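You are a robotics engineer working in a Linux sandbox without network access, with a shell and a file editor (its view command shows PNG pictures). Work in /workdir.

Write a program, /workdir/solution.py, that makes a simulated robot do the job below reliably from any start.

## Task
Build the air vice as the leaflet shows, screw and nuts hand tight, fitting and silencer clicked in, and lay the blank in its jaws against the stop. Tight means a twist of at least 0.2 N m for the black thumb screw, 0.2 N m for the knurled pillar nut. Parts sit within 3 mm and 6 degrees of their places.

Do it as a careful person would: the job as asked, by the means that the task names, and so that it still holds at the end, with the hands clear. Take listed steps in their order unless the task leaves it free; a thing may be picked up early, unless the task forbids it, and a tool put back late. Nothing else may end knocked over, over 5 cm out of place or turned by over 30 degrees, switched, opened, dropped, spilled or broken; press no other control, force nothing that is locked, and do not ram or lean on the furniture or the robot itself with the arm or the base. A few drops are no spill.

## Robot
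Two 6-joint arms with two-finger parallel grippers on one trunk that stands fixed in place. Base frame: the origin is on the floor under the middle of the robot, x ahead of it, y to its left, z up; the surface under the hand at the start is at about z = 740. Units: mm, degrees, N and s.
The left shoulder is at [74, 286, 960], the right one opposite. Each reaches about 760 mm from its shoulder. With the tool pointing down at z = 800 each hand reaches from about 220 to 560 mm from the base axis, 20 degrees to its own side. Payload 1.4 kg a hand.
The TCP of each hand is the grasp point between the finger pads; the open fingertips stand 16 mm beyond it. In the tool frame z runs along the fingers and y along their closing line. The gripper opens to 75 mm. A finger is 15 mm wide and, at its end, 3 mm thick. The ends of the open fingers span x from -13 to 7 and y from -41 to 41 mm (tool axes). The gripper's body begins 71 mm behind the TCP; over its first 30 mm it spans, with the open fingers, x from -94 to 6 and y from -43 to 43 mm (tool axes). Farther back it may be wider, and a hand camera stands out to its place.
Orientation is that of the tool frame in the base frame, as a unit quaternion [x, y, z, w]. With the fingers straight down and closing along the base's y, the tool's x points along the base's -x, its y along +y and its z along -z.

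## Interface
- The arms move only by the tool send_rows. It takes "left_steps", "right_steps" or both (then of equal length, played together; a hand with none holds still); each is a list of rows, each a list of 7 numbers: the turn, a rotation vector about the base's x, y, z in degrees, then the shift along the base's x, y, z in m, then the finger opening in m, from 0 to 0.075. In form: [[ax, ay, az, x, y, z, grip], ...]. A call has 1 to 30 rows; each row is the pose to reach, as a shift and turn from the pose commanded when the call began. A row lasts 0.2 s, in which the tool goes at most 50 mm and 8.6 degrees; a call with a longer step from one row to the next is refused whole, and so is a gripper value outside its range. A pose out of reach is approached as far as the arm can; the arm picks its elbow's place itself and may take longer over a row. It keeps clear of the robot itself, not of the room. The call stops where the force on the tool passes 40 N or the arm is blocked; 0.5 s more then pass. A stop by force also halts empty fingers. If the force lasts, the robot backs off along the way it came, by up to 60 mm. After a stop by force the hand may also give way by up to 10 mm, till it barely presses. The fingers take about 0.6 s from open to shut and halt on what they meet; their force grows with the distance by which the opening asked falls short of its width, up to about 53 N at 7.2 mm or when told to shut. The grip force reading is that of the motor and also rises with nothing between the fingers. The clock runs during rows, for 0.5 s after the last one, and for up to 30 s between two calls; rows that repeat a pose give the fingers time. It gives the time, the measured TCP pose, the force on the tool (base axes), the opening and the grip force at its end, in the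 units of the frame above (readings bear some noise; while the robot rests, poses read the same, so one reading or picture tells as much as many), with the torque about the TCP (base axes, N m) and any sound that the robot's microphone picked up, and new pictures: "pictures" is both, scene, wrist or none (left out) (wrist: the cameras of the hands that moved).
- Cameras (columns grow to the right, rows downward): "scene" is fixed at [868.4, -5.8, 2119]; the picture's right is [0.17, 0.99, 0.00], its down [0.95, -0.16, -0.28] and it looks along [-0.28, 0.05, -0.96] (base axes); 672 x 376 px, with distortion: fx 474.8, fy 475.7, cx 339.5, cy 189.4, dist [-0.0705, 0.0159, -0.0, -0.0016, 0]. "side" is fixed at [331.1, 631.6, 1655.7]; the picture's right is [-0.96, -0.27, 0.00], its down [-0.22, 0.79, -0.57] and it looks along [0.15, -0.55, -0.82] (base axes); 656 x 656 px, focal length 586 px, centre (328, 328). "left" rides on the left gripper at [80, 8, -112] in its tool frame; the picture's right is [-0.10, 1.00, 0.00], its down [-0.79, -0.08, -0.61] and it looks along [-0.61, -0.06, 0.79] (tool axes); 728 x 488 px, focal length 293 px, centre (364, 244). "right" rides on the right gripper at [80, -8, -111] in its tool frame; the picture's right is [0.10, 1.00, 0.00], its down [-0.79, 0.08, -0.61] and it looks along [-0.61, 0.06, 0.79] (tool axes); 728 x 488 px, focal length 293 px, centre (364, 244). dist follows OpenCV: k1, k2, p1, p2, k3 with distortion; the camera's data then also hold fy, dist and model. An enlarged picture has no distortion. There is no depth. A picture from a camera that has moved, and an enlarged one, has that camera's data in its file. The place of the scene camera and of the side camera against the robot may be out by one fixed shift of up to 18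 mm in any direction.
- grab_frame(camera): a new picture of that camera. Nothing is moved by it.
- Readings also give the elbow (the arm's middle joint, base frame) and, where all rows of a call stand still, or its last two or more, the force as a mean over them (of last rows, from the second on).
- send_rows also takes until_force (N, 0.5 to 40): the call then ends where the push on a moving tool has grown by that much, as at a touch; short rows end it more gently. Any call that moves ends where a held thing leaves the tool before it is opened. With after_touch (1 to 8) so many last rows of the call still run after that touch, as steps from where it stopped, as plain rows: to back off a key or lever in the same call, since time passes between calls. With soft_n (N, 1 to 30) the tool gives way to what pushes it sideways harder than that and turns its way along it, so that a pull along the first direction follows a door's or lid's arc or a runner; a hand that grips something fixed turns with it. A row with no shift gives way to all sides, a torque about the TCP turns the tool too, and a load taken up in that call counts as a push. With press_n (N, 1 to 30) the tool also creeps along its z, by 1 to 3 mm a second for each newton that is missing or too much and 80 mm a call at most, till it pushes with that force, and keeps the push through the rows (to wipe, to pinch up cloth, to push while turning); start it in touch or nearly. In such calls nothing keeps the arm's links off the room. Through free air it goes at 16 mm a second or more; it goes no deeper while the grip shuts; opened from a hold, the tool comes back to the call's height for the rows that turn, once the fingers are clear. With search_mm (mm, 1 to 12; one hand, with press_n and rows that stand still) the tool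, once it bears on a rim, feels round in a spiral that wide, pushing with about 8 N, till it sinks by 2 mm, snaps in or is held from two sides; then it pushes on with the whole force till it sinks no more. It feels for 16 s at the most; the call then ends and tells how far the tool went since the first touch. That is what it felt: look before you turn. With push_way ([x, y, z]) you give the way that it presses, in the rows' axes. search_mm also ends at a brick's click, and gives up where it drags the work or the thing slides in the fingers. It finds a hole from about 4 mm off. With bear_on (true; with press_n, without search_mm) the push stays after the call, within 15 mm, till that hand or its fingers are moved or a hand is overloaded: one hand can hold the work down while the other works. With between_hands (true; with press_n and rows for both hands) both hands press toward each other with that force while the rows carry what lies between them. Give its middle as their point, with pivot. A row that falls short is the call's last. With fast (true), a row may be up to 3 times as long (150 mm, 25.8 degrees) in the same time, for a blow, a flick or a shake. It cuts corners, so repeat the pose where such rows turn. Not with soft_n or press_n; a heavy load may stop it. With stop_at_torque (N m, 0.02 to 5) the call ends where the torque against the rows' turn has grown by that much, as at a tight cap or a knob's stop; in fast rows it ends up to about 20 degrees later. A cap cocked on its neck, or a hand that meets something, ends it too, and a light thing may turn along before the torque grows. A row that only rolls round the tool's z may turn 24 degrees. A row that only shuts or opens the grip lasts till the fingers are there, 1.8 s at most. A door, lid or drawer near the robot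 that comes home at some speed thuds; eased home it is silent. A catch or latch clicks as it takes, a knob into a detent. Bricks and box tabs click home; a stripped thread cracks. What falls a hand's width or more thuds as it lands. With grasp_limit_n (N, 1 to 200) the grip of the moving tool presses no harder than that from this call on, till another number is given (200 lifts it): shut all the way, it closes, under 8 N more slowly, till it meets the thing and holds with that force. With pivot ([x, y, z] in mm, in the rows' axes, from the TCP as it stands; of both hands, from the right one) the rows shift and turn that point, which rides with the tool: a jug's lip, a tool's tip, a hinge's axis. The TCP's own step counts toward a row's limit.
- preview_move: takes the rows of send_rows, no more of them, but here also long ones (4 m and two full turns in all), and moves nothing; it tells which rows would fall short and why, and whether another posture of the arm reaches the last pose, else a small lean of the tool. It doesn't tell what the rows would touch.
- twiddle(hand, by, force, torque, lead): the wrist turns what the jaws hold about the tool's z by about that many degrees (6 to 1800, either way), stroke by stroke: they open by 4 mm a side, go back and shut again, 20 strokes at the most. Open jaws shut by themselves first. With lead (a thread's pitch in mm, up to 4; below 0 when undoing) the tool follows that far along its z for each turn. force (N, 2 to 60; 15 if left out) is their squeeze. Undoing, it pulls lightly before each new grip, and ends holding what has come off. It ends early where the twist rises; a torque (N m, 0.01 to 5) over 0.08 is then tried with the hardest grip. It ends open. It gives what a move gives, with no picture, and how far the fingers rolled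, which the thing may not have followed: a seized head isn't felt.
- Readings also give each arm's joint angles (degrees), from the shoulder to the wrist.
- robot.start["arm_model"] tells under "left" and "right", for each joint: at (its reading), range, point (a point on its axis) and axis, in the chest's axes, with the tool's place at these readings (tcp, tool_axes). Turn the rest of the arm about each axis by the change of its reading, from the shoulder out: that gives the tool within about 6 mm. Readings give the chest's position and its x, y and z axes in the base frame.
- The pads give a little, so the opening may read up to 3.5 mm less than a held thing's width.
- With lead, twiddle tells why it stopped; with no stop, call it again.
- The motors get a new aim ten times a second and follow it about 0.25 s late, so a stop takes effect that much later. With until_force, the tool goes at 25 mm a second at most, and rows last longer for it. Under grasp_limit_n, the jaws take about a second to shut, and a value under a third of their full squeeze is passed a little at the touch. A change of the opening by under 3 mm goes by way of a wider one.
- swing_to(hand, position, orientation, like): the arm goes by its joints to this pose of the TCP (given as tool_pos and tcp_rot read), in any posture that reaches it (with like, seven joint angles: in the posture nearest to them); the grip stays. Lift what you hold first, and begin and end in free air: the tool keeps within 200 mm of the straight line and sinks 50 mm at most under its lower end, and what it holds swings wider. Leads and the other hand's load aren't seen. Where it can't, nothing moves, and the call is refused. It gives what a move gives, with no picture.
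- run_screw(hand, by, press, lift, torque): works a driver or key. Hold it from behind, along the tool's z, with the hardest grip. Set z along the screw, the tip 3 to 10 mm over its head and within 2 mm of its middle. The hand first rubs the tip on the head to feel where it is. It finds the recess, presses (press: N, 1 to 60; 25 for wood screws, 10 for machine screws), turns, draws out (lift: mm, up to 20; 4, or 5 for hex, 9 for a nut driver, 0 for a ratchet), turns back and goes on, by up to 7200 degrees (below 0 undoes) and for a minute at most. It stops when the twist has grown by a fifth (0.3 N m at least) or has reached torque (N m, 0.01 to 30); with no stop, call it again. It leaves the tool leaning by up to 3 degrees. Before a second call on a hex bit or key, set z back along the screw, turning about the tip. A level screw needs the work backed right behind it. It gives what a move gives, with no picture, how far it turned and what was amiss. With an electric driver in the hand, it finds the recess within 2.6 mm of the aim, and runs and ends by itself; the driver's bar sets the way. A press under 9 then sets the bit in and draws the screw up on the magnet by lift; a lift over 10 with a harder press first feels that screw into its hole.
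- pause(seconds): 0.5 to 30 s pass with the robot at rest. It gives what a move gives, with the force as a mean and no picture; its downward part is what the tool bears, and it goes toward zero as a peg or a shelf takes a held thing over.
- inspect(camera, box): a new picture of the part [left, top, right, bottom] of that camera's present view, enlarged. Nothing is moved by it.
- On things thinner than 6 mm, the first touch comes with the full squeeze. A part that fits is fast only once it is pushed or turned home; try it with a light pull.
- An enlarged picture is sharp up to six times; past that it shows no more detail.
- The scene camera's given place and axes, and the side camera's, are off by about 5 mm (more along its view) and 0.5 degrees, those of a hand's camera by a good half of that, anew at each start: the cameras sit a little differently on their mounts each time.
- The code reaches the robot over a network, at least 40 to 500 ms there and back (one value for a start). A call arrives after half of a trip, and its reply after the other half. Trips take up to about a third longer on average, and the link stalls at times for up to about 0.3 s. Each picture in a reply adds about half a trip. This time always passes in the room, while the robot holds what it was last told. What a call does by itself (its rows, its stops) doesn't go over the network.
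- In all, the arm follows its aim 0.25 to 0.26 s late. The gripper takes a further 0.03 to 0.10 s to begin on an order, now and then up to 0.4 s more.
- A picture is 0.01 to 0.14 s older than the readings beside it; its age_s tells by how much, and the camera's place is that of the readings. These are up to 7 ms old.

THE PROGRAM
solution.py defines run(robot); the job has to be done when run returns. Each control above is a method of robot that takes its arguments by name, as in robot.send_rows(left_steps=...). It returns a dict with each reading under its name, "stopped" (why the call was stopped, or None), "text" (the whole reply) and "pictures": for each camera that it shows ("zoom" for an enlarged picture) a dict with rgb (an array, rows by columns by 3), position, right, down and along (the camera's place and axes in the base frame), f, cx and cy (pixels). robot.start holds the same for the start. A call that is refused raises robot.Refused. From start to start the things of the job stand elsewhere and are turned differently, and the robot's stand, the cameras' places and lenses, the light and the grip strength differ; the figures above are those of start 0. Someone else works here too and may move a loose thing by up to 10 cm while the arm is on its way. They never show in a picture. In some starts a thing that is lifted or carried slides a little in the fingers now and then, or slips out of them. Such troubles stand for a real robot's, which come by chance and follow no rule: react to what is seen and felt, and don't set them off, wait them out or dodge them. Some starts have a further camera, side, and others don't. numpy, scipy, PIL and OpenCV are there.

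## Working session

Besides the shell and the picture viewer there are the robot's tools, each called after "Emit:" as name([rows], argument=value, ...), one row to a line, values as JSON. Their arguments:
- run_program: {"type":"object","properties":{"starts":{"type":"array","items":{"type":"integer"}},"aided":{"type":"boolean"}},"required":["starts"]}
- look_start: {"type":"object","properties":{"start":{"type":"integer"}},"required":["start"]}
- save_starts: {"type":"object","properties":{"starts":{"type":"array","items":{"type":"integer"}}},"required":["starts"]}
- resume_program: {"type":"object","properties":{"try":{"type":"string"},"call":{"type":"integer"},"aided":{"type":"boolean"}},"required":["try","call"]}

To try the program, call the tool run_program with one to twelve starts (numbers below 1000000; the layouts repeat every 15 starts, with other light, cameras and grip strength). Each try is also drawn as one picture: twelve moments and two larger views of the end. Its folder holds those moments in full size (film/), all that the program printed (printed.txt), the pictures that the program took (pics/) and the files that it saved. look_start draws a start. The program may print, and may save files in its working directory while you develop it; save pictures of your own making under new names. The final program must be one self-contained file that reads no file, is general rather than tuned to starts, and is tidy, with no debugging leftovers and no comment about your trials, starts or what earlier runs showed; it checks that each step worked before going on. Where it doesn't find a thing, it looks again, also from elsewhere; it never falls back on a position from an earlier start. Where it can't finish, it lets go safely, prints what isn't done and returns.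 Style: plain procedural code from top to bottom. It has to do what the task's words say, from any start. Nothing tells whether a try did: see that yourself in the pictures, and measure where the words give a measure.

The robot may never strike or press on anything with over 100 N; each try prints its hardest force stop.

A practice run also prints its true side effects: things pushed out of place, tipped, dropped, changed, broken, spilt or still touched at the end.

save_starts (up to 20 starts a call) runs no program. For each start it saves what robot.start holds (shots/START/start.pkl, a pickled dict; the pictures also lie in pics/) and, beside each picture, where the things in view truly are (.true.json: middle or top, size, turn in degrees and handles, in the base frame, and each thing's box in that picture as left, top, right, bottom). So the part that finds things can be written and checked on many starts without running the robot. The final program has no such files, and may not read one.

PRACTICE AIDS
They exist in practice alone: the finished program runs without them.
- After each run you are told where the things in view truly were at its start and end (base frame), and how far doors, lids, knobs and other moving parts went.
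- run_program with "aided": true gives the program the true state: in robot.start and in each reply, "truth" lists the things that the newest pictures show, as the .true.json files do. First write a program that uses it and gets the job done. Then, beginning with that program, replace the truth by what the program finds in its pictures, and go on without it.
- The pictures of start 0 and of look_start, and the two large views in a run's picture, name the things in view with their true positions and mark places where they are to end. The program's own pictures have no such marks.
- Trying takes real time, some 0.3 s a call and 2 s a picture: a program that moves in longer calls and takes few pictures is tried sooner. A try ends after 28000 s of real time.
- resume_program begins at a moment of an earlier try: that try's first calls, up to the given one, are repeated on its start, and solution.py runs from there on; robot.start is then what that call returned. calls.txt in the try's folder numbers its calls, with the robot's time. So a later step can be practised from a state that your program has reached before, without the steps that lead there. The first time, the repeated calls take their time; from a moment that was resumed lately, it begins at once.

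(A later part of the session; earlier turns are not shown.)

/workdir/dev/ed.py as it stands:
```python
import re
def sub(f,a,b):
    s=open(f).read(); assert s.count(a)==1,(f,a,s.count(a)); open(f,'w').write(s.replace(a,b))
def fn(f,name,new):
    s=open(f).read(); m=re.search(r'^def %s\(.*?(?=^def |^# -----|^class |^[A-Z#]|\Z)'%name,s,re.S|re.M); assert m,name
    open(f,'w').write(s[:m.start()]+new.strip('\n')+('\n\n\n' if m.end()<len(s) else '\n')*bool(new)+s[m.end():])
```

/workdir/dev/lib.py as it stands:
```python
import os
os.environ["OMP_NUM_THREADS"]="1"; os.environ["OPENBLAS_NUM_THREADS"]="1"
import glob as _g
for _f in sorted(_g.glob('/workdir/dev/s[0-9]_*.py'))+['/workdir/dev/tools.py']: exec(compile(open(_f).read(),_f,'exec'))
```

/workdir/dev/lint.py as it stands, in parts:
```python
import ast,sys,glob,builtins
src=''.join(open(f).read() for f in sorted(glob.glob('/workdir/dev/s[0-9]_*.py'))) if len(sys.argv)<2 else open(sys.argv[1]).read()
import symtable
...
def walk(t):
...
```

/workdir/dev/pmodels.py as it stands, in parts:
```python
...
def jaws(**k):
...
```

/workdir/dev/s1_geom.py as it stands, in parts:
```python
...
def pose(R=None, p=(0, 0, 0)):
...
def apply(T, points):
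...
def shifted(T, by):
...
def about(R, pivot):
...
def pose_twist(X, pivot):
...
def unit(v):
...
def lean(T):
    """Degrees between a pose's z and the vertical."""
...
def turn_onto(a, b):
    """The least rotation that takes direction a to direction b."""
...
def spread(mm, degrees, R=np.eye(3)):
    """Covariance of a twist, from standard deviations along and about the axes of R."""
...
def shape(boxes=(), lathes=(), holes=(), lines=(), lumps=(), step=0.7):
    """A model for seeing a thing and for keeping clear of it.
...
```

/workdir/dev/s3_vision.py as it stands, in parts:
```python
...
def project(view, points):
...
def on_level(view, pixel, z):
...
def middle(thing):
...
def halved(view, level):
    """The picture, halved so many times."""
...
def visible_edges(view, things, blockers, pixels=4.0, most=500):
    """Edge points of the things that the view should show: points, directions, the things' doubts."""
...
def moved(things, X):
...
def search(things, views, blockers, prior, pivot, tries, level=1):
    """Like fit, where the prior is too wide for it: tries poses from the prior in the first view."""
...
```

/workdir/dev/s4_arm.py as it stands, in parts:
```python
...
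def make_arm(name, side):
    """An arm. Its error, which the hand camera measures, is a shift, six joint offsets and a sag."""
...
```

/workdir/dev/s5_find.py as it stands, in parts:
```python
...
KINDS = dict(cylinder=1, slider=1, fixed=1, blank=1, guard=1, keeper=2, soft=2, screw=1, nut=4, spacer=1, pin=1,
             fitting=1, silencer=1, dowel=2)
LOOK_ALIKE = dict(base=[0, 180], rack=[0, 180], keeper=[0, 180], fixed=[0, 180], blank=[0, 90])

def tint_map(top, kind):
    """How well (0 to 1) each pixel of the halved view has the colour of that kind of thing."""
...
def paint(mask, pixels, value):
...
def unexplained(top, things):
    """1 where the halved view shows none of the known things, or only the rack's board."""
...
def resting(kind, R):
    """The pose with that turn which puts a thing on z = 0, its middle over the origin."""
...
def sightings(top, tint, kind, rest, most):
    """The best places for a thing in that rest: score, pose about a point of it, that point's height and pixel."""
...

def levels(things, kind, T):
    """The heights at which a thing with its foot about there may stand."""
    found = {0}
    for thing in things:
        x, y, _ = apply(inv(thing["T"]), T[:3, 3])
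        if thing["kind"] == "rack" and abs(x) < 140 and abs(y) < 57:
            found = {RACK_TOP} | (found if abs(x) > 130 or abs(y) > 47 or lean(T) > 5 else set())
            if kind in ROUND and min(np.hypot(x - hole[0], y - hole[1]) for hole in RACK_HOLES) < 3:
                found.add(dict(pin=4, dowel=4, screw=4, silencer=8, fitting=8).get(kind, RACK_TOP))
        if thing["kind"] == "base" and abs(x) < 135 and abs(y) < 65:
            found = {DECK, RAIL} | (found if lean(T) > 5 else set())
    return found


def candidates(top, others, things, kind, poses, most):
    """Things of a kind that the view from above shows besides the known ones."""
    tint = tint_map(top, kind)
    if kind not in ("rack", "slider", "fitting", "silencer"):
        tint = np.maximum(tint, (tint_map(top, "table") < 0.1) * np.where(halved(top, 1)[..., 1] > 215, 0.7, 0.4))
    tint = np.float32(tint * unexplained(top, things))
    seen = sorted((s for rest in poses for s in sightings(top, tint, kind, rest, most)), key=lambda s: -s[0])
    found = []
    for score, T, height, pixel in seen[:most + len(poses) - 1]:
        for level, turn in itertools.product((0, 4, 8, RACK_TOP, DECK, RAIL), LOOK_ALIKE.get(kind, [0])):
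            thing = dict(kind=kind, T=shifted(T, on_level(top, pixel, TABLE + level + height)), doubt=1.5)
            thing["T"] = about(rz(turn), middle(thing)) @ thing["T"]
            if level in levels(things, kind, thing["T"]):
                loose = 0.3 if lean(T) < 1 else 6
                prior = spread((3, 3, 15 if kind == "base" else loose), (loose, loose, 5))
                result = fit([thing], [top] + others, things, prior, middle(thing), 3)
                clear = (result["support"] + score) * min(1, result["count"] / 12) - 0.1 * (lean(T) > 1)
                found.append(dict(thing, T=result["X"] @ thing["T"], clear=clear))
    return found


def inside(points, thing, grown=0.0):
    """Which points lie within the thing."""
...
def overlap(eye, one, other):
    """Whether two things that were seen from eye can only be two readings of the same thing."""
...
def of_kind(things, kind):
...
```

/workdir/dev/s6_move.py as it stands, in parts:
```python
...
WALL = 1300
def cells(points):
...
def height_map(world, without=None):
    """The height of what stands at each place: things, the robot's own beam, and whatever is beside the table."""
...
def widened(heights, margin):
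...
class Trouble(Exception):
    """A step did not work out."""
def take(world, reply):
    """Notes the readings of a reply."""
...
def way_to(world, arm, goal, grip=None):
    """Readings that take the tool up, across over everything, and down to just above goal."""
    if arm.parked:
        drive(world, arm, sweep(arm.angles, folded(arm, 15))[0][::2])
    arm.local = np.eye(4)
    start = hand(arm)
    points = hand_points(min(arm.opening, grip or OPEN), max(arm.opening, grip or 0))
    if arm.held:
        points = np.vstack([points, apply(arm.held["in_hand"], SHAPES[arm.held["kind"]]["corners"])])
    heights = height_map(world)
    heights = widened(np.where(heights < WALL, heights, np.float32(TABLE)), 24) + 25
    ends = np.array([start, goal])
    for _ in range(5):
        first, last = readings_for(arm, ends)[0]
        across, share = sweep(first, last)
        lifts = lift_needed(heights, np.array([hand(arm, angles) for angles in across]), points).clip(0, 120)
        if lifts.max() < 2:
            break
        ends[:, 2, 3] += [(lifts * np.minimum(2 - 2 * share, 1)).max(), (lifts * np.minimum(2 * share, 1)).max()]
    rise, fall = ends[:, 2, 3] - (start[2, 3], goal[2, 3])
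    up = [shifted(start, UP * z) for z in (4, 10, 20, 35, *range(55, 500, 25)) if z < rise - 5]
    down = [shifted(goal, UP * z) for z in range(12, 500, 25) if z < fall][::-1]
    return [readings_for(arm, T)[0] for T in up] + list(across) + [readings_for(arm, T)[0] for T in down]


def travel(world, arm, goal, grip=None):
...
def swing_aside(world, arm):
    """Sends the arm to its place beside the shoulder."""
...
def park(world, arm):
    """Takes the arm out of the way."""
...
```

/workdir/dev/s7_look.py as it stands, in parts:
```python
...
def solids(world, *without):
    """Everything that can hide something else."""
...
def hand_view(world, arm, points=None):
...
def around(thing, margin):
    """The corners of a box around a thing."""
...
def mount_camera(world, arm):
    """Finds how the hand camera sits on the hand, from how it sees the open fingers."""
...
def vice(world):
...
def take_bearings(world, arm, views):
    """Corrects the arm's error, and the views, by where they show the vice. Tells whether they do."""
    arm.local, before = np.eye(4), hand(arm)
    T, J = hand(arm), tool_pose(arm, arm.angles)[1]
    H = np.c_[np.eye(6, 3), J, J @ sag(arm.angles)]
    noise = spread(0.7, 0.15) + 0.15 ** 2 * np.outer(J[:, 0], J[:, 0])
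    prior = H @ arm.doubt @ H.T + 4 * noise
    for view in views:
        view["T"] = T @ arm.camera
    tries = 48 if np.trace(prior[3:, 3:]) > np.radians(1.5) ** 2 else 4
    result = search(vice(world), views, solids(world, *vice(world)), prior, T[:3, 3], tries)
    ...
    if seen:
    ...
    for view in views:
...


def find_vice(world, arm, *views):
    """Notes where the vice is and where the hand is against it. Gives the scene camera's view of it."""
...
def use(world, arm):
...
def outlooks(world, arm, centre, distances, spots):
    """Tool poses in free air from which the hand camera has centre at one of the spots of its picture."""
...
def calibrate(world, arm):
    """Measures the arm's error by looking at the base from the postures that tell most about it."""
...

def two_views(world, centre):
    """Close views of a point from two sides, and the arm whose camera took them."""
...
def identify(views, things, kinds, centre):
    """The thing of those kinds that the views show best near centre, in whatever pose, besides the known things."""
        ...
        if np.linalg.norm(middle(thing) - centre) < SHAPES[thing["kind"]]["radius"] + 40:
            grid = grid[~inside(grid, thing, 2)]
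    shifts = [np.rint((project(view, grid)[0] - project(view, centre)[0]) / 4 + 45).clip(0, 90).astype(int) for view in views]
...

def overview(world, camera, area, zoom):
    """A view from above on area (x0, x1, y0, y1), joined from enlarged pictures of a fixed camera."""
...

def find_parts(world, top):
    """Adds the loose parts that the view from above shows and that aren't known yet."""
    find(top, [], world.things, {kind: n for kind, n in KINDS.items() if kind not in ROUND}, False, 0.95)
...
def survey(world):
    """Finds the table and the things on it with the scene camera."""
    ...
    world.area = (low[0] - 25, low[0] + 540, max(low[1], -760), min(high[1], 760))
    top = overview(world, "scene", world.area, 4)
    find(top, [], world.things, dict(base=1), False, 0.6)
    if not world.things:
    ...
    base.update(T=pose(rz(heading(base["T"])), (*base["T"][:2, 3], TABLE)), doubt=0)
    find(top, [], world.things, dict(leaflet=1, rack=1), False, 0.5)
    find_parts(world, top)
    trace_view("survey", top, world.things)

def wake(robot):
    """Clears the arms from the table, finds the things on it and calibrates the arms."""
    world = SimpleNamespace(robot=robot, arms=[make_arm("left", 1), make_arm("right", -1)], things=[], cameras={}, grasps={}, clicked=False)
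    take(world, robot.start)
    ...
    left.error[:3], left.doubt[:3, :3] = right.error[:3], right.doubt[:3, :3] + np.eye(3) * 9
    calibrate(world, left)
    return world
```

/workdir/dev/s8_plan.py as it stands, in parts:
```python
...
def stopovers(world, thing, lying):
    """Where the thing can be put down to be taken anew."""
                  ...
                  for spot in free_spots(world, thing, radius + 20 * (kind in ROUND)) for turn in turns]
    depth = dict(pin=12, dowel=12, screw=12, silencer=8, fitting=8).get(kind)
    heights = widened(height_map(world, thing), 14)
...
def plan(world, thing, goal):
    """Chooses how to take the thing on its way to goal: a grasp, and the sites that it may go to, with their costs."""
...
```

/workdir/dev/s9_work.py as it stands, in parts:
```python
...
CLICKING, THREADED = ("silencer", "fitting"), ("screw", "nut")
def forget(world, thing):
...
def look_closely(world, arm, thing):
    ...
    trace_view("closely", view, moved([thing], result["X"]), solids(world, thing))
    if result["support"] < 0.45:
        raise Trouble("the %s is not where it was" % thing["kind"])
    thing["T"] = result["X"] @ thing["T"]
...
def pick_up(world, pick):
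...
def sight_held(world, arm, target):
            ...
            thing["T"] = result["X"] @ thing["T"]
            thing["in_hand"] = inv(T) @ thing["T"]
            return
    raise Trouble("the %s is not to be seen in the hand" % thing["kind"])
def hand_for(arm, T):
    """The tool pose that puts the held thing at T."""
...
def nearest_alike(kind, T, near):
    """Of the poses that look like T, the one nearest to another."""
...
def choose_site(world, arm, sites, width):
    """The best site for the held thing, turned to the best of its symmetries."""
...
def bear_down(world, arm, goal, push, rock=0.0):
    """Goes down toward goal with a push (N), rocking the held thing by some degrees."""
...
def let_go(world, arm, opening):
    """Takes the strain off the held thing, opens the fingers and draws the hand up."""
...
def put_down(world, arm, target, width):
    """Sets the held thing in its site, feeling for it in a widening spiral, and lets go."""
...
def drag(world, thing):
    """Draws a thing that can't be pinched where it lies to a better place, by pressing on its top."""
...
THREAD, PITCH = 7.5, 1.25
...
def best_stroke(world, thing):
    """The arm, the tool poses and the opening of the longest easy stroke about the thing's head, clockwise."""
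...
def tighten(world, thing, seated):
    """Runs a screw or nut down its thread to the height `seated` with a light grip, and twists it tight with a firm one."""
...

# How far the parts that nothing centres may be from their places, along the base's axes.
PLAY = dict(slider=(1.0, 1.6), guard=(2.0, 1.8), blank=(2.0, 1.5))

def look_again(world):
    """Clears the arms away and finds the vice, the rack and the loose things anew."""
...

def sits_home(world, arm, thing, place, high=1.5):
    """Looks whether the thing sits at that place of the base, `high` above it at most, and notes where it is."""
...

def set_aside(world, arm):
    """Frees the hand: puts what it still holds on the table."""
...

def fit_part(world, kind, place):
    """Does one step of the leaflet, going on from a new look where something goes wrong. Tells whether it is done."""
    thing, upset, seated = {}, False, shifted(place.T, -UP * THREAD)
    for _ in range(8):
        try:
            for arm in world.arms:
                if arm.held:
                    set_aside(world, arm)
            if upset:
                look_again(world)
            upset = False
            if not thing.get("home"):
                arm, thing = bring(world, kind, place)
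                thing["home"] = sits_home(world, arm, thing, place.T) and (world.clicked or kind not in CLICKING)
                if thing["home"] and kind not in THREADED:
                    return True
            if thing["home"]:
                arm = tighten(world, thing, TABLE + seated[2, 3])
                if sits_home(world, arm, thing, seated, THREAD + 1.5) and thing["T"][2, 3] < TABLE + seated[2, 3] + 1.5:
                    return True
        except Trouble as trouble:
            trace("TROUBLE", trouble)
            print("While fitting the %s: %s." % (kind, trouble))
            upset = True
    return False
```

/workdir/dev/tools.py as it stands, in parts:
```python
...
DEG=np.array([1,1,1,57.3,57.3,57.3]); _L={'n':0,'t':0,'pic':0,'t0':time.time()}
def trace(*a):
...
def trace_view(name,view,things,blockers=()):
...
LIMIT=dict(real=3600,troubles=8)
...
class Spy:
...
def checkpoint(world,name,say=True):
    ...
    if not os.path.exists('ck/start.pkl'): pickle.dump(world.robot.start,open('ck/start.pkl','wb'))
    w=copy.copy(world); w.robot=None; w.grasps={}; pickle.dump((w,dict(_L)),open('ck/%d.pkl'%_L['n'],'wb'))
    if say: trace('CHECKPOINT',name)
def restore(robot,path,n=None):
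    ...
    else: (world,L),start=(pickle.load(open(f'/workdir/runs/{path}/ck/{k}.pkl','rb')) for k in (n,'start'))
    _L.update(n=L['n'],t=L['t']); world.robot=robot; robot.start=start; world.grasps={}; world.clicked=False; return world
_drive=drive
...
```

View /workdir/v/m.png

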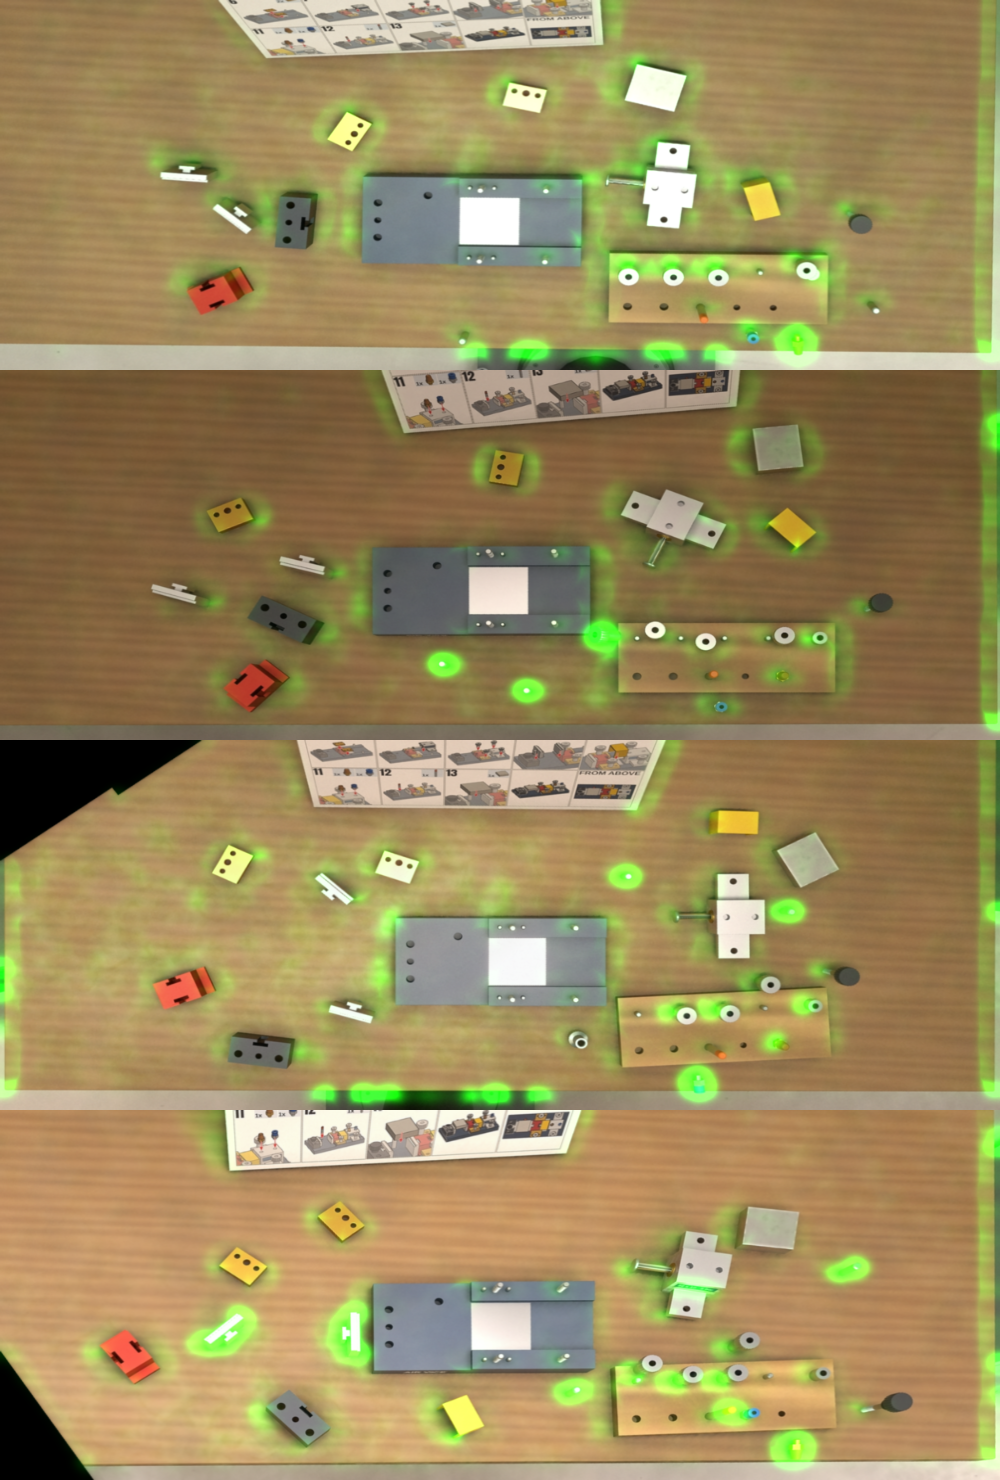

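```bash
cd /workdir/dev; python3 - <<'E'
from ed import *
f='s5_find.py'
fn(f,'levels','''
def levels(things, kind, T):
    """The heights at which a thing with its foot about there may stand."""
    found = {0}
    for rack in of_kind(things, "rack"):
        x, y, _ = apply(inv(rack["T"]), T[:3, 3])
        if abs(x) < 140 and abs(y) < 57:
            found = {RACK_TOP} | (found if abs(x) > 130 or abs(y) > 47 else set())
            if kind in SINKS and min(np.hypot(x - hole[0], y - hole[1]) for hole in RACK_HOLES) < 3:
                found.add(RACK_TOP - SINKS[kind])
    return found
''')
fn(f,'candidates','''
def candidates(top, things, kind, most):
    """Standing things of a kind that the view from above shows besides the known ones."""
    tint = tint_map(top, kind)
    if kind not in ("rack", "slider", "fitting", "silencer"):
        light = top["cache"]["colours"][..., 2] > (-0.2 if kind in ("dowel", "pin") else -9)
        tint = np.maximum(tint, light * (tint_map(top, "table") < 0.1) * np.where(halved(top, 1)[..., 1] > 215, 0.7, 0.4))
    tint = np.float32(tint * unexplained(top, things))
    poses = [resting(kind, ry(tilt)) for tilt in ((0, 180) if kind == "nut" else (0,))]
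    seen = sorted((s for rest in poses for s in sightings(top, tint, kind, rest, most)), key=lambda s: -s[0])
    found = []
    for score, T, height, pixel in seen[:most + len(poses) - 1]:
        for level, turn in itertools.product((0, 4, 8, RACK_TOP), LOOK_ALIKE.get(kind, [0])):
            thing = dict(kind=kind, T=shifted(T, on_level(top, pixel, TABLE + level + height)), doubt=1.5)
            thing["T"] = about(rz(turn), middle(thing)) @ thing["T"]
            if level in levels(things, kind, thing["T"]):
                result = fit([thing], [top], things, spread((3, 3, 15 if kind == "base" else 0.3), (0.3, 0.3, 5)), middle(thing), 3)
                clear = (result["support"] + score) * min(1, result["count"] / 12) - 0.1 * (lean(T) > 1)
                found.append(dict(thing, T=result["X"] @ thing["T"], clear=clear))
    return found
''')
fn(f,'find','''
def find(top, things, wanted, least, ghosts=()):
    """Adds to things the clearest sightings of the wanted kinds, up to their numbers. Ghosts are sightings known to be false."""
    found, taken = [], list(ghosts)
    for kind, number in wanted.items():
        if len(of_kind(things, kind)) < number:
            found += candidates(top, things, kind, number + 2)
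    for thing in sorted(found, key=lambda thing: -thing["clear"]):
        if (thing["clear"] > least and len(of_kind(things, thing["kind"])) < wanted[thing["kind"]]
                and not any(overlap(top["T"][:3, 3], thing, other) for other in taken)):
            things.append(thing)
            taken.append(thing)


def odd_spots(top, things, table):
    """Places where the view from above shows corners that no known thing accounts for, the plainest first."""
    image = cv2.GaussianBlur(np.log(halved(top, 1) + 25), (0, 0), 0.8)
    mask = cv2.erode(paint(np.zeros(image.shape[:2], np.uint8), project(top, table)[0] / 2, 1), np.ones((9, 9)))
    mask &= cv2.erode(unexplained(top, of_kind(things, "leaflet")), np.ones((15, 15)))
    for pixel in project(top, visible_edges(top, things, [], 2.0, 99999)[0])[0] / 2:
        cv2.circle(mask, np.rint(pixel).astype(int), 3, 0, -1)
    gx, gy = (np.tanh(2 * cv2.Sobel(image, -1, *way)) * mask[..., None] for way in ((1, 0), (0, 1)))
    xx, yy, xy = (cv2.GaussianBlur(g.mean(2), (0, 0), 7) for g in (gx * gx, gy * gy, gx * gy))
    odd, spots = xx + yy - np.hypot(xx - yy, 2 * xy), []
    while odd.max() > 0.1 and len(spots) < 8:
        blobs = cv2.connectedComponents(np.uint8(odd > 0.35 * odd.max()))[1]
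        blob = blobs == blobs.flat[odd.argmax()]
        spots.append(2.0 * np.argwhere(blob).mean(0)[::-1])
        odd[cv2.dilate(np.uint8(blob), np.ones((15, 15))) > 0] = 0
    return spots
''')
sub(f,'LOOK_ALIKE = dict(','SINKS = dict(pin=12, dowel=12, screw=12, silencer=8, fitting=8)  # into the rack\'s holes\nLOOK_ALIKE = dict(')
sub('s8_plan.py','depth = dict(pin=12, dowel=12, screw=12, silencer=8, fitting=8).get(kind)','depth = SINKS.get(kind)')
f='s7_look.py'
sub(f,'find(top, [], world.things, dict(base=1), False, 0.6)','find(top, world.things, dict(base=1), 0.6)')
sub(f,'find(top, [], world.things, dict(leaflet=1, rack=1), False, 0.5)','find(top, world.things, dict(leaflet=1, rack=1), 0.5)')
fn(f,'find_parts','''
def find_parts(world):
    """Adds the standing parts that the view from above shows and that aren't known yet."""
    for rounds, least in ((False, 0.95), (True, 1.1)):
        find(world.top, world.things, {kind: n for kind, n in KINDS.items() if (kind in ROUND) == rounds}, least, world.ghosts)
''')
E
grep -n "def rests" -A12 s5_find.py | head -5; ls W*.pkl; cat f1.py
```

```text
84:def rests(kind):
85-    """The poses in which a thing can lie on a level surface, the upright one first."""
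86-    model = SHAPES[kind]
87-    volumes = [ConvexHull(piece).volume for piece in model["pieces"]]
88-    planes = ConvexHull(model["corners"] - np.average(model["centres"], 0, volumes)).equations
W0.pkl
W1.pkl
W10.pkl
W11.pkl
W2.pkl
W3.pkl
W4.pkl
W5.pkl
W6.pkl
W7.pkl
W8.pkl
W9.pkl
from lib import *
import time
TOPS=pickle.load(open('TOPS.pkl','rb')); W={}
for i in map(int,sys.argv[1:]):
    top=TOPS[i]; things=[]; t0=time.time(); TR=moved(truth(i),top['X']); out=[]; tb=table_top(top)
    find(top,[],things,dict(base=1),0,.6); c=things
    f=fit(c[:1],[top],[],spread(20,(.01,.01,1)),middle(c[0]),4); c[0]['T']=f['X']@c[0]['T']; dz=TABLE-c[0]['T'][2,3]
    top['T'][2,3]+=dz; c[0]['T'][2,3]+=dz; TR=moved(TR,pose(p=(0,0,dz)))
    find(top,[],things,dict(leaflet=1,rack=1),0,.5)
    r=of_kind(things,'rack')
    if 0: 
        m=paint(np.zeros(top['table'].shape,np.uint8),project(top,apply(r[0]['T'],block(-130,130,-20,15,16,16)))[0]/2,1); out.append(str(np.percentile(top['cache']['colours'][m>0],[15,85],axis=0).T.ravel()))
    find(top,[],things,{k:n for k,n in KINDS.items() if k not in ROUND},0,.95)
    find(top,[],things,{k:n for k,n in KINDS.items() if k in ROUND},0,1.1)
    n=len(things)
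    find(top,[],things,dict(KINDS,spacer=0),1,.7)
    out.append(' '.join('%s %.2f'%(t['kind'],t['clear'])+('(%.0f)'%lean(t['T']) if j>=n else '') for j,t in enumerate(things) if t['clear']<1.2 or j>=n))
    out.append('missing '+str([k for k,n in dict(KINDS,rack=1,leaflet=1).items() if len(of_kind(things,k))<n]))
    for t in TR:
        kind=t['kind']; c=of_kind(things,kind)
        if c:
            b=min(c,key=lambda x:np.linalg.norm(middle(x)-middle(t))); e=np.linalg.norm((middle(b)-middle(t))[:2]); ye=wrap(heading(b['T'])-heading(t['T']))
            if kind in('slider','guard','blank'): ye=wrap(2*ye)/2
            if e>5 or (kind not in ROUND and abs(ye)>3): out.append(kind+' ERR %.0f %.0f'%(e,ye))
    print(i,round(time.time()-t0),'s;','; '.join(out)); top['cache'].clear()
    cv2.imwrite(f'../v/s{i}.png',overlay(top,things)[...,::-1]); pickle.dump((things,tb,top['T']),open(f'W{i}.pkl','wb'))
```

```bash
cd /workdir/dev; python3 - <<'E'
from ed import *
f='s7_look.py'
fn(f,'two_views','''
def viewpoints(world, centre):
    """Takes a hand camera close to a point, from one side and then from another. Yields its arm at each."""
    arm = min(world.arms, key=lambda arm: abs(np.linalg.norm(centre - arm.shoulder) - 450) + 40 * arm.parked)
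    use(world, arm)
    poses = outlooks(world, arm, centre, (210, 260, 330, 420), ((0, -0.45), (0, 0)))
    if not len(poses):
        raise Trouble("no hand camera gets near enough")
    eyes = (poses @ arm.camera)[:, :3, 3] - centre
    costs = np.linalg.norm(eyes, axis=1) / 300 - np.minimum(unit(eyes)[:, 2], 0.92)
    for _ in range(2):
        travel(world, arm, poses[costs.argmin()], OPEN)
        yield arm
        costs = costs + 3 * np.maximum(unit(eyes) @ unit(eyes[costs.argmin()]), 0.72)
''')
sub(f,'grid = grid[~inside(grid, thing, 2)]','grid = grid[~inside(grid, thing, -1) | (grid[:, 2] == grid[:, 2].max())]')
sub(f,'''def overview(world, camera, area, zoom):''','''def examine(world, centre, kinds):
    """Looks closely at a place, and adds the thing of those kinds that is there. Tells whether there is one."""
    box = centre + (30 + max(SHAPES[kind]["radius"] for kind in kinds)) * np.vstack([np.eye(3), -np.eye(3)])
    views = [hand_view(world, arm, box) for arm in viewpoints(world, centre)]
    thing = identify(views, world.things, kinds, centre)
    trace("examine", kinds, centre.round(), thing["kind"], thing["clear"], middle(thing).round(), lean(thing["T"]))
    for view in views:
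        trace_view("examine", view, [thing], world.things)
    axis, ray = thing["T"][:3, 2], sum(unit(view["T"][:3, 3] - centre) for view in views)
    if abs(axis[2]) > 0.996:
        thing["T"] = about(turn_onto(axis, UP * np.sign(axis[2])), middle(thing)) @ thing["T"]
    for gap in around(thing, 0)[0, 2] - np.array([TABLE, TABLE + RACK_TOP]):
        thing["T"] = shifted(thing["T"], -ray / ray[2] * gap * (abs(gap) < 6))
    world.things += [thing] if thing["clear"] > 0.58 else []
    return thing["clear"] > 0.58


def missing(world):
    return [kind for kind, number in KINDS.items() if len(of_kind(world.things, kind)) < number]


def seek(world):
    """Examines the odd spots of the view from above while parts are missing."""
    heights = widened(height_map(world), 6).clip(TABLE, TABLE + 60)
    for pixel in odd_spots(world.top, world.things, world.table):
        if set(missing(world)) - {"spacer"}:
            level = heights[cells(on_level(world.top, pixel, TABLE + 25))]
            examine(world, on_level(world.top, pixel, max(level + 5, TABLE + 18)), missing(world))


def overview(world, camera, area, zoom):''')
sub(f,'''    top = overview(world, "scene", world.area, 4)
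''','''    world.top = top = overview(world, "scene", world.area, 4)
''')
sub(f,'    find_parts(world, top)\n','    find_parts(world)\n')
sub(f,'things=[], cameras={}, grasps={}, clicked=False)','things=[], ghosts=[],\n                            cameras={}, grasps={}, clicked=False)')
sub(f,'''    calibrate(world, left)
''','''    calibrate(world, left)
    seek(world)
''')
f='s9_work.py'
sub(f,'''    if result["support"] < 0.45:
        raise Trouble("the %s is not where it was" % thing["kind"])''','''    thing["suspect"] = True
    if result["support"] < 0.5:
        raise Trouble("the %s is not where it was" % thing["kind"])''')
sub(f,'''            thing["in_hand"] = inv(T) @ thing["T"]
''','''            thing.update(in_hand=inv(T) @ thing["T"], suspect=False)
''')
fn(f,'look_again','''
def find_group(world, group):
    """Finds the vice or the rack anew in the view from above. Tells whether it is found."""
    for mm, turn in [(4, 0)] + [(45, turn) for turn in sorted(range(-60, 61, 2), key=abs)]:
        centre, prior = middle(group[0]), spread((mm, mm, 0.01), (0.01, 0.01, 1))
        result = search(moved(group, about(rz(turn), centre)), [world.top], solids(world, *group), prior, centre, 4)
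        if result["support"] > 0.55:
            trace("group", group[0]["kind"], result["support"], turn, pose_twist(result["X"], centre) * DEG)
            for thing in group:
                thing["T"] = result["X"] @ about(rz(turn), centre) @ thing["T"]
            return True
    return False


def look_again(world):
    """Clears the arms away and finds the vice, the rack and the loose things anew."""
    for arm in world.arms:
        park(world, arm)
    world.top = overview(world, "scene", world.area, 4)
    if not find_group(world, vice(world)):
        raise Trouble("the vice is not to be found")
    for rack in of_kind(world.things, "rack"):
        find_group(world, [rack])
    for thing in [thing for thing in world.things if thing["kind"] in KINDS and not thing.get("home")]:
        result = fit([thing], [world.top], solids(world, thing), spread((2, 2, 0.3), (0.3, 0.3, 2)), middle(thing), 4)
        if result["support"] > 0.65:
            thing["T"] = result["X"] @ thing["T"]
        else:
            trace("gone", thing["kind"], result["support"], middle(thing).round())
            forget(world, thing)
    find_parts(world)
    trace_view("again", world.top, world.things)
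    for thing in [thing for thing in world.things if thing.get("suspect")]:
        forget(world, thing)
        if not examine(world, middle(thing), missing(world)):
            world.ghosts.append(thing)
            find_parts(world)
    seek(world)
''')
fn(f,'sits_home','''
def sits_home(world, arms, thing, place, high=1.5):
    """Looks whether the thing sits at that place of the base, `high` above it at most, and notes where it is.

    It looks from where the given arms are, and from two other sides before it says no.
    """
    allowed, thing["home"], seen = np.array(PLAY.get(thing["kind"], (1.6, 1.6))), False, False
    for arm in itertools.chain(arms, viewpoints(world, middle(thing))):
        views = [hand_view(world, arm, around(thing, 15))]
        views.append(find_vice(world, arm, views[0]))
        base = world.base["T"]
        due = dict(thing, T=nearest_alike(thing["kind"], base @ place, thing["T"]))
        for mm, degrees, tries in ((np.r_[allowed * 0.6, 3], 1.5, 6), ((4, 4, 12), 8, 80)):
            result = search([due], views, solids(world, thing), spread(mm, degrees, base[:3, :3]), middle(due), tries)
            off = pose_twist(inv(base) @ result["X"] @ base, apply(inv(base), middle(due)))
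            turned = np.degrees(np.linalg.norm(off[3:5] if thing["kind"] in ROUND else off[3:]))
            trace("HOME?", thing["kind"], result["support"], result["count"], off * DEG)
            trace_view("home", views[0], moved([due], result["X"]), solids(world, thing))
            if result["support"] > 0.58:
                thing["T"], seen = result["X"] @ due["T"], True
                if (np.abs(off[:2]) < allowed).all() and off[2] < high and turned < 4.5:
                    thing.update(home=True, doubt=0.4, suspect=False)
                    return True
                break
    if not seen:
        forget(world, thing)
        raise Trouble("the %s is not to be seen at its place" % thing["kind"])
    return False
''')
fn(f,'bring','''
def bring(world, kind, place, things):
    """Takes one of these parts to its place, by way of others where need be. Gives the arm and the part."""
    for _ in range(8):
        goal = SimpleNamespace(**dict(vars(place), T=world.base["T"] @ place.T))
        pick = min((plan(world, thing, goal) for thing in things), key=lambda pick: pick.total)
        if pick.total >= NEVER:
            drag(world, pick.thing)
            raise Trouble("the %s had to be drawn nearer" % kind)
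        pick_up(world, pick)
        target = choose_site(world, pick.arm, pick.sites, pick.width)
        put_down(world, pick.arm, target, pick.width)
        if target.final:
            return pick.arm, pick.thing
        things = [pick.thing]
    raise Trouble("no way is found to take the %s to its place" % kind)


def set_part(world, kind, place):
    """Gets a part of that kind to sit at its place, unless one already does, and gives it."""
    due = dict(kind=kind, T=world.base["T"] @ place.T)
    there = [thing for thing in of_kind(world.things, kind) if np.linalg.norm((middle(thing) - middle(due))[:2]) < 20]
    if not there and kind in missing(world) and all(thing.get("home") for thing in of_kind(world.things, kind)):
        there = [due]
        world.things.append(due)
    arms, loose = [], [thing for thing in of_kind(world.things, kind) if not thing.get("home")]
    for _ in range(4):
        for thing in there:
            if thing.get("home") or sits_home(world, arms, thing, place.T) and (thing.get("clicked") or kind not in CLICKING):
                return thing
            thing["home"] = False
        arm, thing = bring(world, kind, place, there or loose)
        arms, there, thing["clicked"] = [arm], [thing], world.clicked
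    raise Trouble("the %s does not sit right" % kind)
''')
fn(f,'fit_part','''
def fit_part(world, kind, place):
    """Does one step of the leaflet, going on from a new look where something goes wrong. Tells whether it is done."""
    seated = shifted(place.T, -UP * THREAD)
    for attempt in range(9):
        try:
            if attempt:
                free_hands(world)
                look_again(world)
            thing = set_part(world, kind, place)
            if kind in THREADED:
                arm = tighten(world, thing, TABLE + seated[2, 3])
                if not sits_home(world, [arm], thing, seated, THREAD + 1.5) or thing["T"][2, 3] > TABLE + seated[2, 3] + 1.5:
                    raise Trouble("the %s is not down on its seat" % kind)
            trace("DONE", kind)
            return True
        except Trouble as trouble:
            trace("TROUBLE", trouble)
            print("While fitting the %s: %s." % (NAMES[kind], trouble))
    return False


def run(robot):
    world = SimpleNamespace(robot=robot, arms=[make_arm("left", 1), make_arm("right", -1)], things=[], ghosts=[],
                            cameras={}, grasps={}, clicked=False)
    steps = list(STEPS)
    try:
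        wake(world)
        while steps and fit_part(world, *steps[0]):
            del steps[0]
    except (Trouble, robot.Refused) as trouble:
        print("Stopped: %s." % trouble)
    try:
        free_hands(world)
        for arm in world.arms:
            park(world, arm)
    except (Trouble, robot.Refused) as trouble:
        print("The hands are not clear: %s." % trouble)
    print("Not done: " + ", ".join(NAMES[kind] for kind, _ in steps) if steps else "The vice is built and the blank is in its jaws.")
''')
fn(f,'set_aside','''
def free_hands(world):
    """Puts what the hands still hold on the table."""
    for arm in world.arms:
        if arm.held and arm.opening < 3:
            arm.held, arm.load = None, np.zeros(6)
        if arm.held:
            target = choose_site(world, arm, stopovers(world, arm.held, True), arm.opening)
            try:
                put_down(world, arm, target, arm.opening)
            except Trouble:
                if arm.held:
                    bear_down(world, arm, shifted(hand_for(arm, target.T), UP * target.entry), 1)
                    let_go(world, arm, OPEN)
''')
sub(f,'''# How far the parts that nothing''','''NAMES = dict(dowel="dowel", fixed="fixed jaw", screw="thumb screw", slider="sliding jaw", keeper="keeper strip",
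             cylinder="air cylinder", nut="pillar nut", soft="soft jaw", guard="rod guard", silencer="silencer",
             fitting="fitting", pin="stop pin", blank="blank")
# How far the parts that nothing''')
f='s7_look.py'
fn(f,'wake','''
def wake(world):
    """Clears the arms from the table, finds the things on it and calibrates the arms."""
    take(world, world.robot.start)
    for arm in world.arms:
        mount_camera(world, arm)
    for arm in world.arms:
        swing_aside(world, arm)
    survey(world)
    left, right = world.arms
    calibrate(world, right)
    left.error[:3], left.doubt[:3, :3] = right.error[:3], right.doubt[:3, :3] + np.eye(3) * 9
    calibrate(world, left)
    seek(world)
''')
sub('tools.py','w.robot=None; w.grasps={};','w.robot=None; w.grasps={}; w.top=None;')
sub('tools.py','world.clicked=False;','world.clicked=False; world.ghosts=getattr(world,"ghosts",[]);')
E
python3 lint.py
cat > build.py <<'E'
import ast,glob,sys,re
src=''.join(open(f).read() for f in sorted(glob.glob('/workdir/dev/s[0-9]_*.py')))
lines=src.split('\n'); drop=set()
def is_trace(n):
    if isinstance(n,ast.Expr) and isinstance(n.value,ast.Call) and getattr(n.value.func,'id','') in ('trace','trace_view'): return True
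    return isinstance(n,(ast.For,ast.If)) and all(is_trace(b) for b in n.body) and not n.orelse
for n in ast.walk(ast.parse(src)):
    if is_trace(n): drop|=set(range(n.lineno-1,n.end_lineno))
out='\n'.join(l for i,l in enumerate(lines) if i not in drop)
out=re.sub(r'\n{4,}','\n\n\n',out).rstrip('\n')+'\n'
assert not re.search(r'\btrace(_view)?\(|DEG',out.replace('np.trace(',''))
compile(out,'x','exec'); open(sys.argv[1] if len(sys.argv)>1 else '/workdir/solution.py','w').write(out); print(len(out.split('\n')),'lines')
E
python3 build.py /tmp/s.py; python3 lint.py /tmp/s.py
```

```text
unused {'PLATE'}
1906 lines
unused {'PLATE'}
```

```bash
cd /workdir/dev; cat > q2.py <<'E'
from lib import *
def trace(*a): pass
import lib; lib.trace=trace
def load(k):
    if k in (0,8,11,14):
        n=38 if k==11 else 37
        w=pickle.load(open(f'../runs/031_start{k}/ck/{n}.pkl','rb'))[0]
        D,_=pickle.load(open(f'../runs/031_start{k}/D.pkl','rb'))
        for c,vs in D:
            near=min(w.things,key=lambda t:np.linalg.norm(middle(t)-c)); kind=near['kind'] if k!=8 else 'nut'
            if k==8 or (kind=='silencer' and k!=11):
                if k!=8: forget(w,near)
                t=identify(vs,w.things,[kind],c)
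                if k!=8: t['T'][2,3]+=TABLE-around(t,0)[0,2]
                w.things.append(t)
        if k==11:
            t=of_kind(w.things,'fitting')[0]; t['T']=pose(rz(180),(206,-353,TABLE))@resting('fitting',ry(92))
    elif k in (12,13): w=pickle.load(open(sorted(glob.glob(f'../runs/029_start{k}/ck/4?.pkl'))[0],'rb'))[0]
    else:
        things,tb,_=pickle.load(open(f'W{k}.pkl','rb'))
        w=SimpleNamespace(arms=[make_arm('left',1),make_arm('right',-1)],things=things,table=tb,base=things[0])
    w.grasps={}
    for a in w.arms: a.local=np.eye(4)
    return w
def chain(w,k,only=None):
    out=[]
    for kind,place in STEPS:
        goal=SimpleNamespace(**dict(vars(place),T=w.base['T']@place.T)); things=[t for t in of_kind(w.things,kind) if not t.get('home')]; s=kind+':'; t0=time.time()
        thing=things[0]
        for hop in range(6) if only is None or kind in only else ():
            p=min((plan(w,t,goal) for t in things),key=lambda p:p.total); thing=p.thing; things=[thing]
            if p.total>=NEVER: s+=' NEVER%s'%middle(thing)[:2].round(); break
            forget(w,thing); p.arm.held=thing; thing['in_hand']=inv(p.T)@thing['T']
            if p.rough: thing['in_hand']=about((nearest_alike(kind,inv(p.G),thing['in_hand'])@inv(thing['in_hand']))[:3,:3],PAD)@thing['in_hand']
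            t=choose_site(w,p.arm,p.sites,p.width); H=hand_for(p.arm,t.T); p.arm.held=None; thing['T']=t.T; w.things.append(thing)
            s+=' %s%s%.0f/%.0f>%.0f'%(p.arm.name[0],'~'*p.rough,p.cost,180-lean(p.T),180-lean(H))+('=%.0f'%t.cost if t.final else '(%.0f)'%lean(t.T))
            if t.final: break
        thing.update(T=shifted(goal.T,-UP*THREAD*(kind in THREADED)),home=True)
        if only is None or kind in only:
            if kind in THREADED: a,poses,op=best_stroke(w,thing); s+=' S%s%d/%.0f'%(a.name[0],len(poses)*5-5,180-lean(poses[0]))
            out.append(s+(' %.0fs'%(time.time()-t0) if time.time()-t0>8 else ''))
    print(k,'; '.join(out),flush=True)
if __name__=='__main__':
    only=[a for a in sys.argv[1:] if not a.isdigit()] or None
    for k in [int(a) for a in sys.argv[1:] if a.isdigit()]: chain(load(k),k,only)
E
(timeout 560 python3 q2.py 0 8 1 2 3 4 5 > /tmp/a.txt 2>&1 &) ; timeout 560 python3 q2.py 11 14 6 7 9 10 12 13; cat /tmp/a.txt
```

```text
11 dowel: r0/0>0=0; dowel: r0/0>0=0; fixed: l0/0>0=0; screw: r0/0>0=0 Sl220/0; slider: l0/20>20=0; keeper: l1/30>30=2; keeper: l2/10>10=1; cylinder: r0/0>0=0; nut: r0/0>0=-0 Sr220/0 13s; nut: r0/0>0=0 Sr220/0 11s; nut: r0/0>0=0 Sr220/0 8s; nut: NEVER[ 273. -200.] Sr220/0 10s; soft: r0/0>0=3; soft: l2/10>10=1; guard: r0/20>20=1; silencer: r0/0>0=0; fitting: NEVER[ 206. -353.]; pin: r0/0>0=0; blank: r0/20>20=1
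14 dowel: l0/5>5=0; dowel: r0/25>25(0) l0/0>0=0; fixed: l0/10>10=0; screw: l2/65>65=1 Sl220/5; slider: l0/20>20=0; keeper: l3/40>40=2; keeper: l~4/50>50(0) l0/20>20=1; cylinder: r2/40>40=1; nut: l0/30>30=0 Sl120/35; nut: l0/35>35=0 Sl115/45; nut: l0/35>35=0 Sl220/0; nut: r0/30>30=0 Sl215/10; soft: l0/0>0=3; soft: l1/10>10=1; guard: l0/30>30=2; silencer: r6/43>55=11; fitting: r0/35>35=0; pin: l0/25>25=0; blank: r1/41>40(0) l0/10>10=1
6 dowel: r0/5>5(0) l0/10>10=0; dowel: r5/55>55(0) l0/0>0=0; fixed: l0/10>10=0; screw: r0/15>15(0) l0/0>0=0 Sl220/5; slider: l0/10>10=0; keeper: l0/0>0(0) l0/30>30=2 12s; keeper: l~2/40>40(0) l0/20>20=1; cylinder: r3/50>50=2; nut: l0/30>30=0 Sl120/35 8s; nut: l0/35>35=0 Sl95/50; nut: l0/35>35=0 Sl220/0; nut: r0/30>30=0 Sl220/10; soft: l0/0>0=3; soft: l0/30>30(0) l1/10>10=1; guard: r0/0>0(0) l0/30>30=2; silencer: r0/40>40=0; fitting: r0/35>35=0; pin: l0/26>25=0; blank: NEVER[ 785. -182.]
7 dowel: l0/5>5=0; dowel: l0/0>0=0; fixed: l0/10>10=0; screw: r1/65>65=1 Sl220/5; slider: l0/10>10=0; keeper: l1/40>40(0) l0/30>30=2 16s; keeper: l~4/40>40(0) l0/20>20=1 10s; cylinder: r0/40>40=0; nut: l0/30>30=0 Sl120/35 9s; nut: l0/35>35=0 Sl115/50; nut: r0/35>35=0 Sl220/0; nut: r0/20>20=0 Sl215/10; soft: l0/20>20=4; soft: l0/40>40=2; guard: l~7/40>40(0) l0/30>30=2 8s; silencer: r0/35>35=0; fitting: r0/30>30=0; pin: l0/35>35=0; blank: r0/10>10(0) l0/10>10=1
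9 dowel: l0/10>10=0; dowel: r0/0>0(0) l0/15>15=0; fixed: l0/10>10=0; screw: l1/65>65=1 Sl220/5; slider: l0/10>10=0; keeper: l1/50>50(0) l1/30>30=2 12s; keeper: l1/50>50=2; cylinder: r2/30>30(0) r0/40>40=1; nut: l0/30>30=0 Sl110/35; nut: l0/35>35=0 Sl90/45; nut: r0/40>40=0 Sl220/0; nut: r0/30>30=0 Sl215/10; soft: l1/10>10=3; soft: l1/20>20(0) l1/10>10=1; guard: r0/0>0(0) l0/30>30=2; silencer: l0/30>30=0; fitting: l0/30>30=0; pin: l0/30>30=0; blank: r0/30>30(0) l0/20>20=1
10 dowel: l0/25>25=0; dowel: l0/0>0=0; fixed: l1/20>20=0; screw: r0/10>10(0) l0/20>20=0 Sl150/30; slider: l2/50>50=1; keeper: l0/30>30=2 10s; keeper: l~4/50>50(0) l0/20>20=1 10s; cylinder: r~6/50>50(0) r1/60>60=6; nut: l0/35>35=0 Sl95/40 9s; nut: l0/40>40=0 Sl95/50; nut: l0/35>35=0 Sl220/5; nut: l0/45>45=1 Sl220/10; soft: l0/10>10(0) l1/20>20=6; soft: l1/50>50(0) l1/20>20=2; guard: r1/50>50(0) l1/20>20=5; silencer: l0/35>35=0; fitting: l0/30>30=0; pin: l0/30>30=0; blank: r1/40>40(0) l0/20>20=1
0 dowel: l0/15>15=0; dowel: r0/0>0(0) l0/5>5=0; fixed: l0/20>20=0; screw: r2/70>70=3 Sl220/10; slider: l0/20>20=0; keeper: l1/40>40(0) l0/30>30=2 9s; keeper: NEVER[714. 102.]; cylinder: r0/40>40=0; nut: l0/30>30=0 Sl105/35; nut: l0/35>35=0 Sl95/50; nut: r0/40>40=0 Sl220/5; nut: r0/25>25=0 Sl185/15; soft: l1/10>10=3; soft: l1/30>30=3; guard: r2/50>50=5; silencer: r1/5>5(100) r1/30>70=1; fitting: r0/30>30=0; pin: l0/30>30=0; blank: NEVER[730. -61.]
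8 dowel: l0/0>0=0; dowel: l0/5>5=0; fixed: l0/0>0(0) l0/10>10=0; screw: r0/0>0(0) l0/0>0=0 Sl220/5; slider: l0/10>10=0; keeper: l1/40>40=2; keeper: NEVER[714. 118.]; cylinder: r~2/50>50(0) r0/50>50=1; nut: l0/25>25=0 Sl130/35; nut: l0/30>30=0 Sl105/45; nut: l0/35>15=0 Sl220/0; nut: r0/30>30=0 Sl220/5; soft: l0/20>20=3; soft: l0/51>50=2; guard: r0/40>40(0) l0/20>20=1; silencer: r0/40>40=0; fitting: l0/25>25=0; pin: l0/25>25=0; blank: r~4/50>50(0) l0/10>10=1
1 dowel: l0/30>29=0; dowel: r0/50>50=2; fixed: l0/30>29=0; screw: r0/60>60=1 Sl140/35; slider: l0/40>39=0; keeper: l1/40>39=5; keeper: l1/40>40(0) l0/30>29=2 9s; cylinder: r1/60>60(0) l0/50>49=1; nut: l0/45>44=1 Sl55/45; nut: r0/45>44=1 Sr90/55; nut: r0/30>30=0 Sl140/35; nut: r0/20>20=0 Sr145/30; soft: l0/50>50=6; soft: l1/50>50(0) l1/30>29=2; guard: r0/50>50=8; silencer: r0/35>34=0; fitting: r0/30>29=0; pin: l0/55>54=1; blank: r1/39>40(0) l0/30>29=2
2 dowel: r0/0>0=0; dowel: r0/25>25=0; fixed: r0/10>10=0; screw: r0/1>0=0 Sl220/0; slider: l0/20>20=0; keeper: r1/40>40=2; keeper: l0/20>20=1; cylinder: r0/0>0=0; nut: r0/0>0=0 Sr220/0 9s; nut: r0/0>0=0 Sr220/0; nut: r0/0>0=0 Sr220/0; nut: r0/0>0=0 Sr220/0; soft: l0/0>0=3; soft: l1/10>10=1; guard: r0/20>20=1; silencer: r0/0>0=0; fitting: r0/0>0=0; pin: r0/0>0=0; blank: r0/40>40=2
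3 dowel: l0/0>1=0; dowel: l3/50>50=1; fixed: l0/10>10=0; screw: l2/65>64=1 Sl220/5; slider: l0/0>1=0; keeper: l0/20>20=2 8s; keeper: NEVER[746. 542.]; cylinder: r0/50>50(0) r0/50>51=1; nut: l0/25>25=0 Sl120/35 9s; nut: l0/35>35=0 Sl95/50; nut: l0/40>39=0 Sl220/0; nut: r0/25>26=0 Sl220/5; soft: l1/20>20=6; soft: l1/51>50(0) l0/30>29=3; guard: r0/20>20(0) l0/20>19=2; silencer: r0/40>40=0; fitting: l0/30>29=0; pin: l0/25>25=0; blank: r1/50>50(0) l0/10>10=1
4 dowel: l0/25>25=0; dowel: l1/55>55=1; fixed: l0/20>20=0; screw: r2/70>70=2 Sl150/20; slider: l0/30>30=0; keeper: l10/40>40=2 11s; keeper: l~8/50>50(0) l0/20>20=1 10s; cylinder: r0/40>40=0; nut: l0/40>40=0 Sl75/40 9s; nut: l0/45>45=1 Sl70/50; nut: r0/40>40=0 Sl210/10; nut: r0/25>25=0 Sl115/35; soft: l1/50>50=4; soft: l1/20>20=2; guard: NEVER[737.  59.]; silencer: r0/40>40=0; fitting: r0/35>35=0; pin: l0/40>40=0; blank: r0/40>40(0) l0/20>20=1Traceback (most recent call last):
  File "/workdir/dev/q2.py", line 45, in <module>
    for k in [int(a) for a in sys.argv[1:] if a.isdigit()]: chain(load(k),k,only)
                                                                  ~~~~^^^
  File "/workdir/dev/q2.py", line 18, in load
    elif k in (12,13): w=pickle.load(open(sorted(glob.glob(f'../runs/029_start{k}/ck/4?.pkl'))[0],'rb'))[0]
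                                          ~~~~~~~~~~~~~~~~~~~~~~~~~~~~~~~~~~~~~~~~~~~~~~~~~~~~^^^
IndexError: list index out of range
```

```bash
cd /workdir/dev; pkill -f q2.py; python3 - <<'E'
from ed import *
sub('s6_move.py','heights = widened(np.where(heights < WALL, heights, np.float32(TABLE)), 24) + 25','heights = widened(np.maximum(heights * (heights < WALL), np.float32(TABLE + 35)), 24) + 25')
E
cat > ../devsol.py <<'E'
import sys
sys.path.insert(0,'/workdir/dev')
import lib
from lib import Spy,Cap,LIMIT
def run(robot):
    LIMIT.update(real=3600,troubles=10)
    try: lib.run(Spy(robot))
    except Cap: print('CAPPED')
E
cp ../devsol.py ../solution.py
```

```text
(no output)
```

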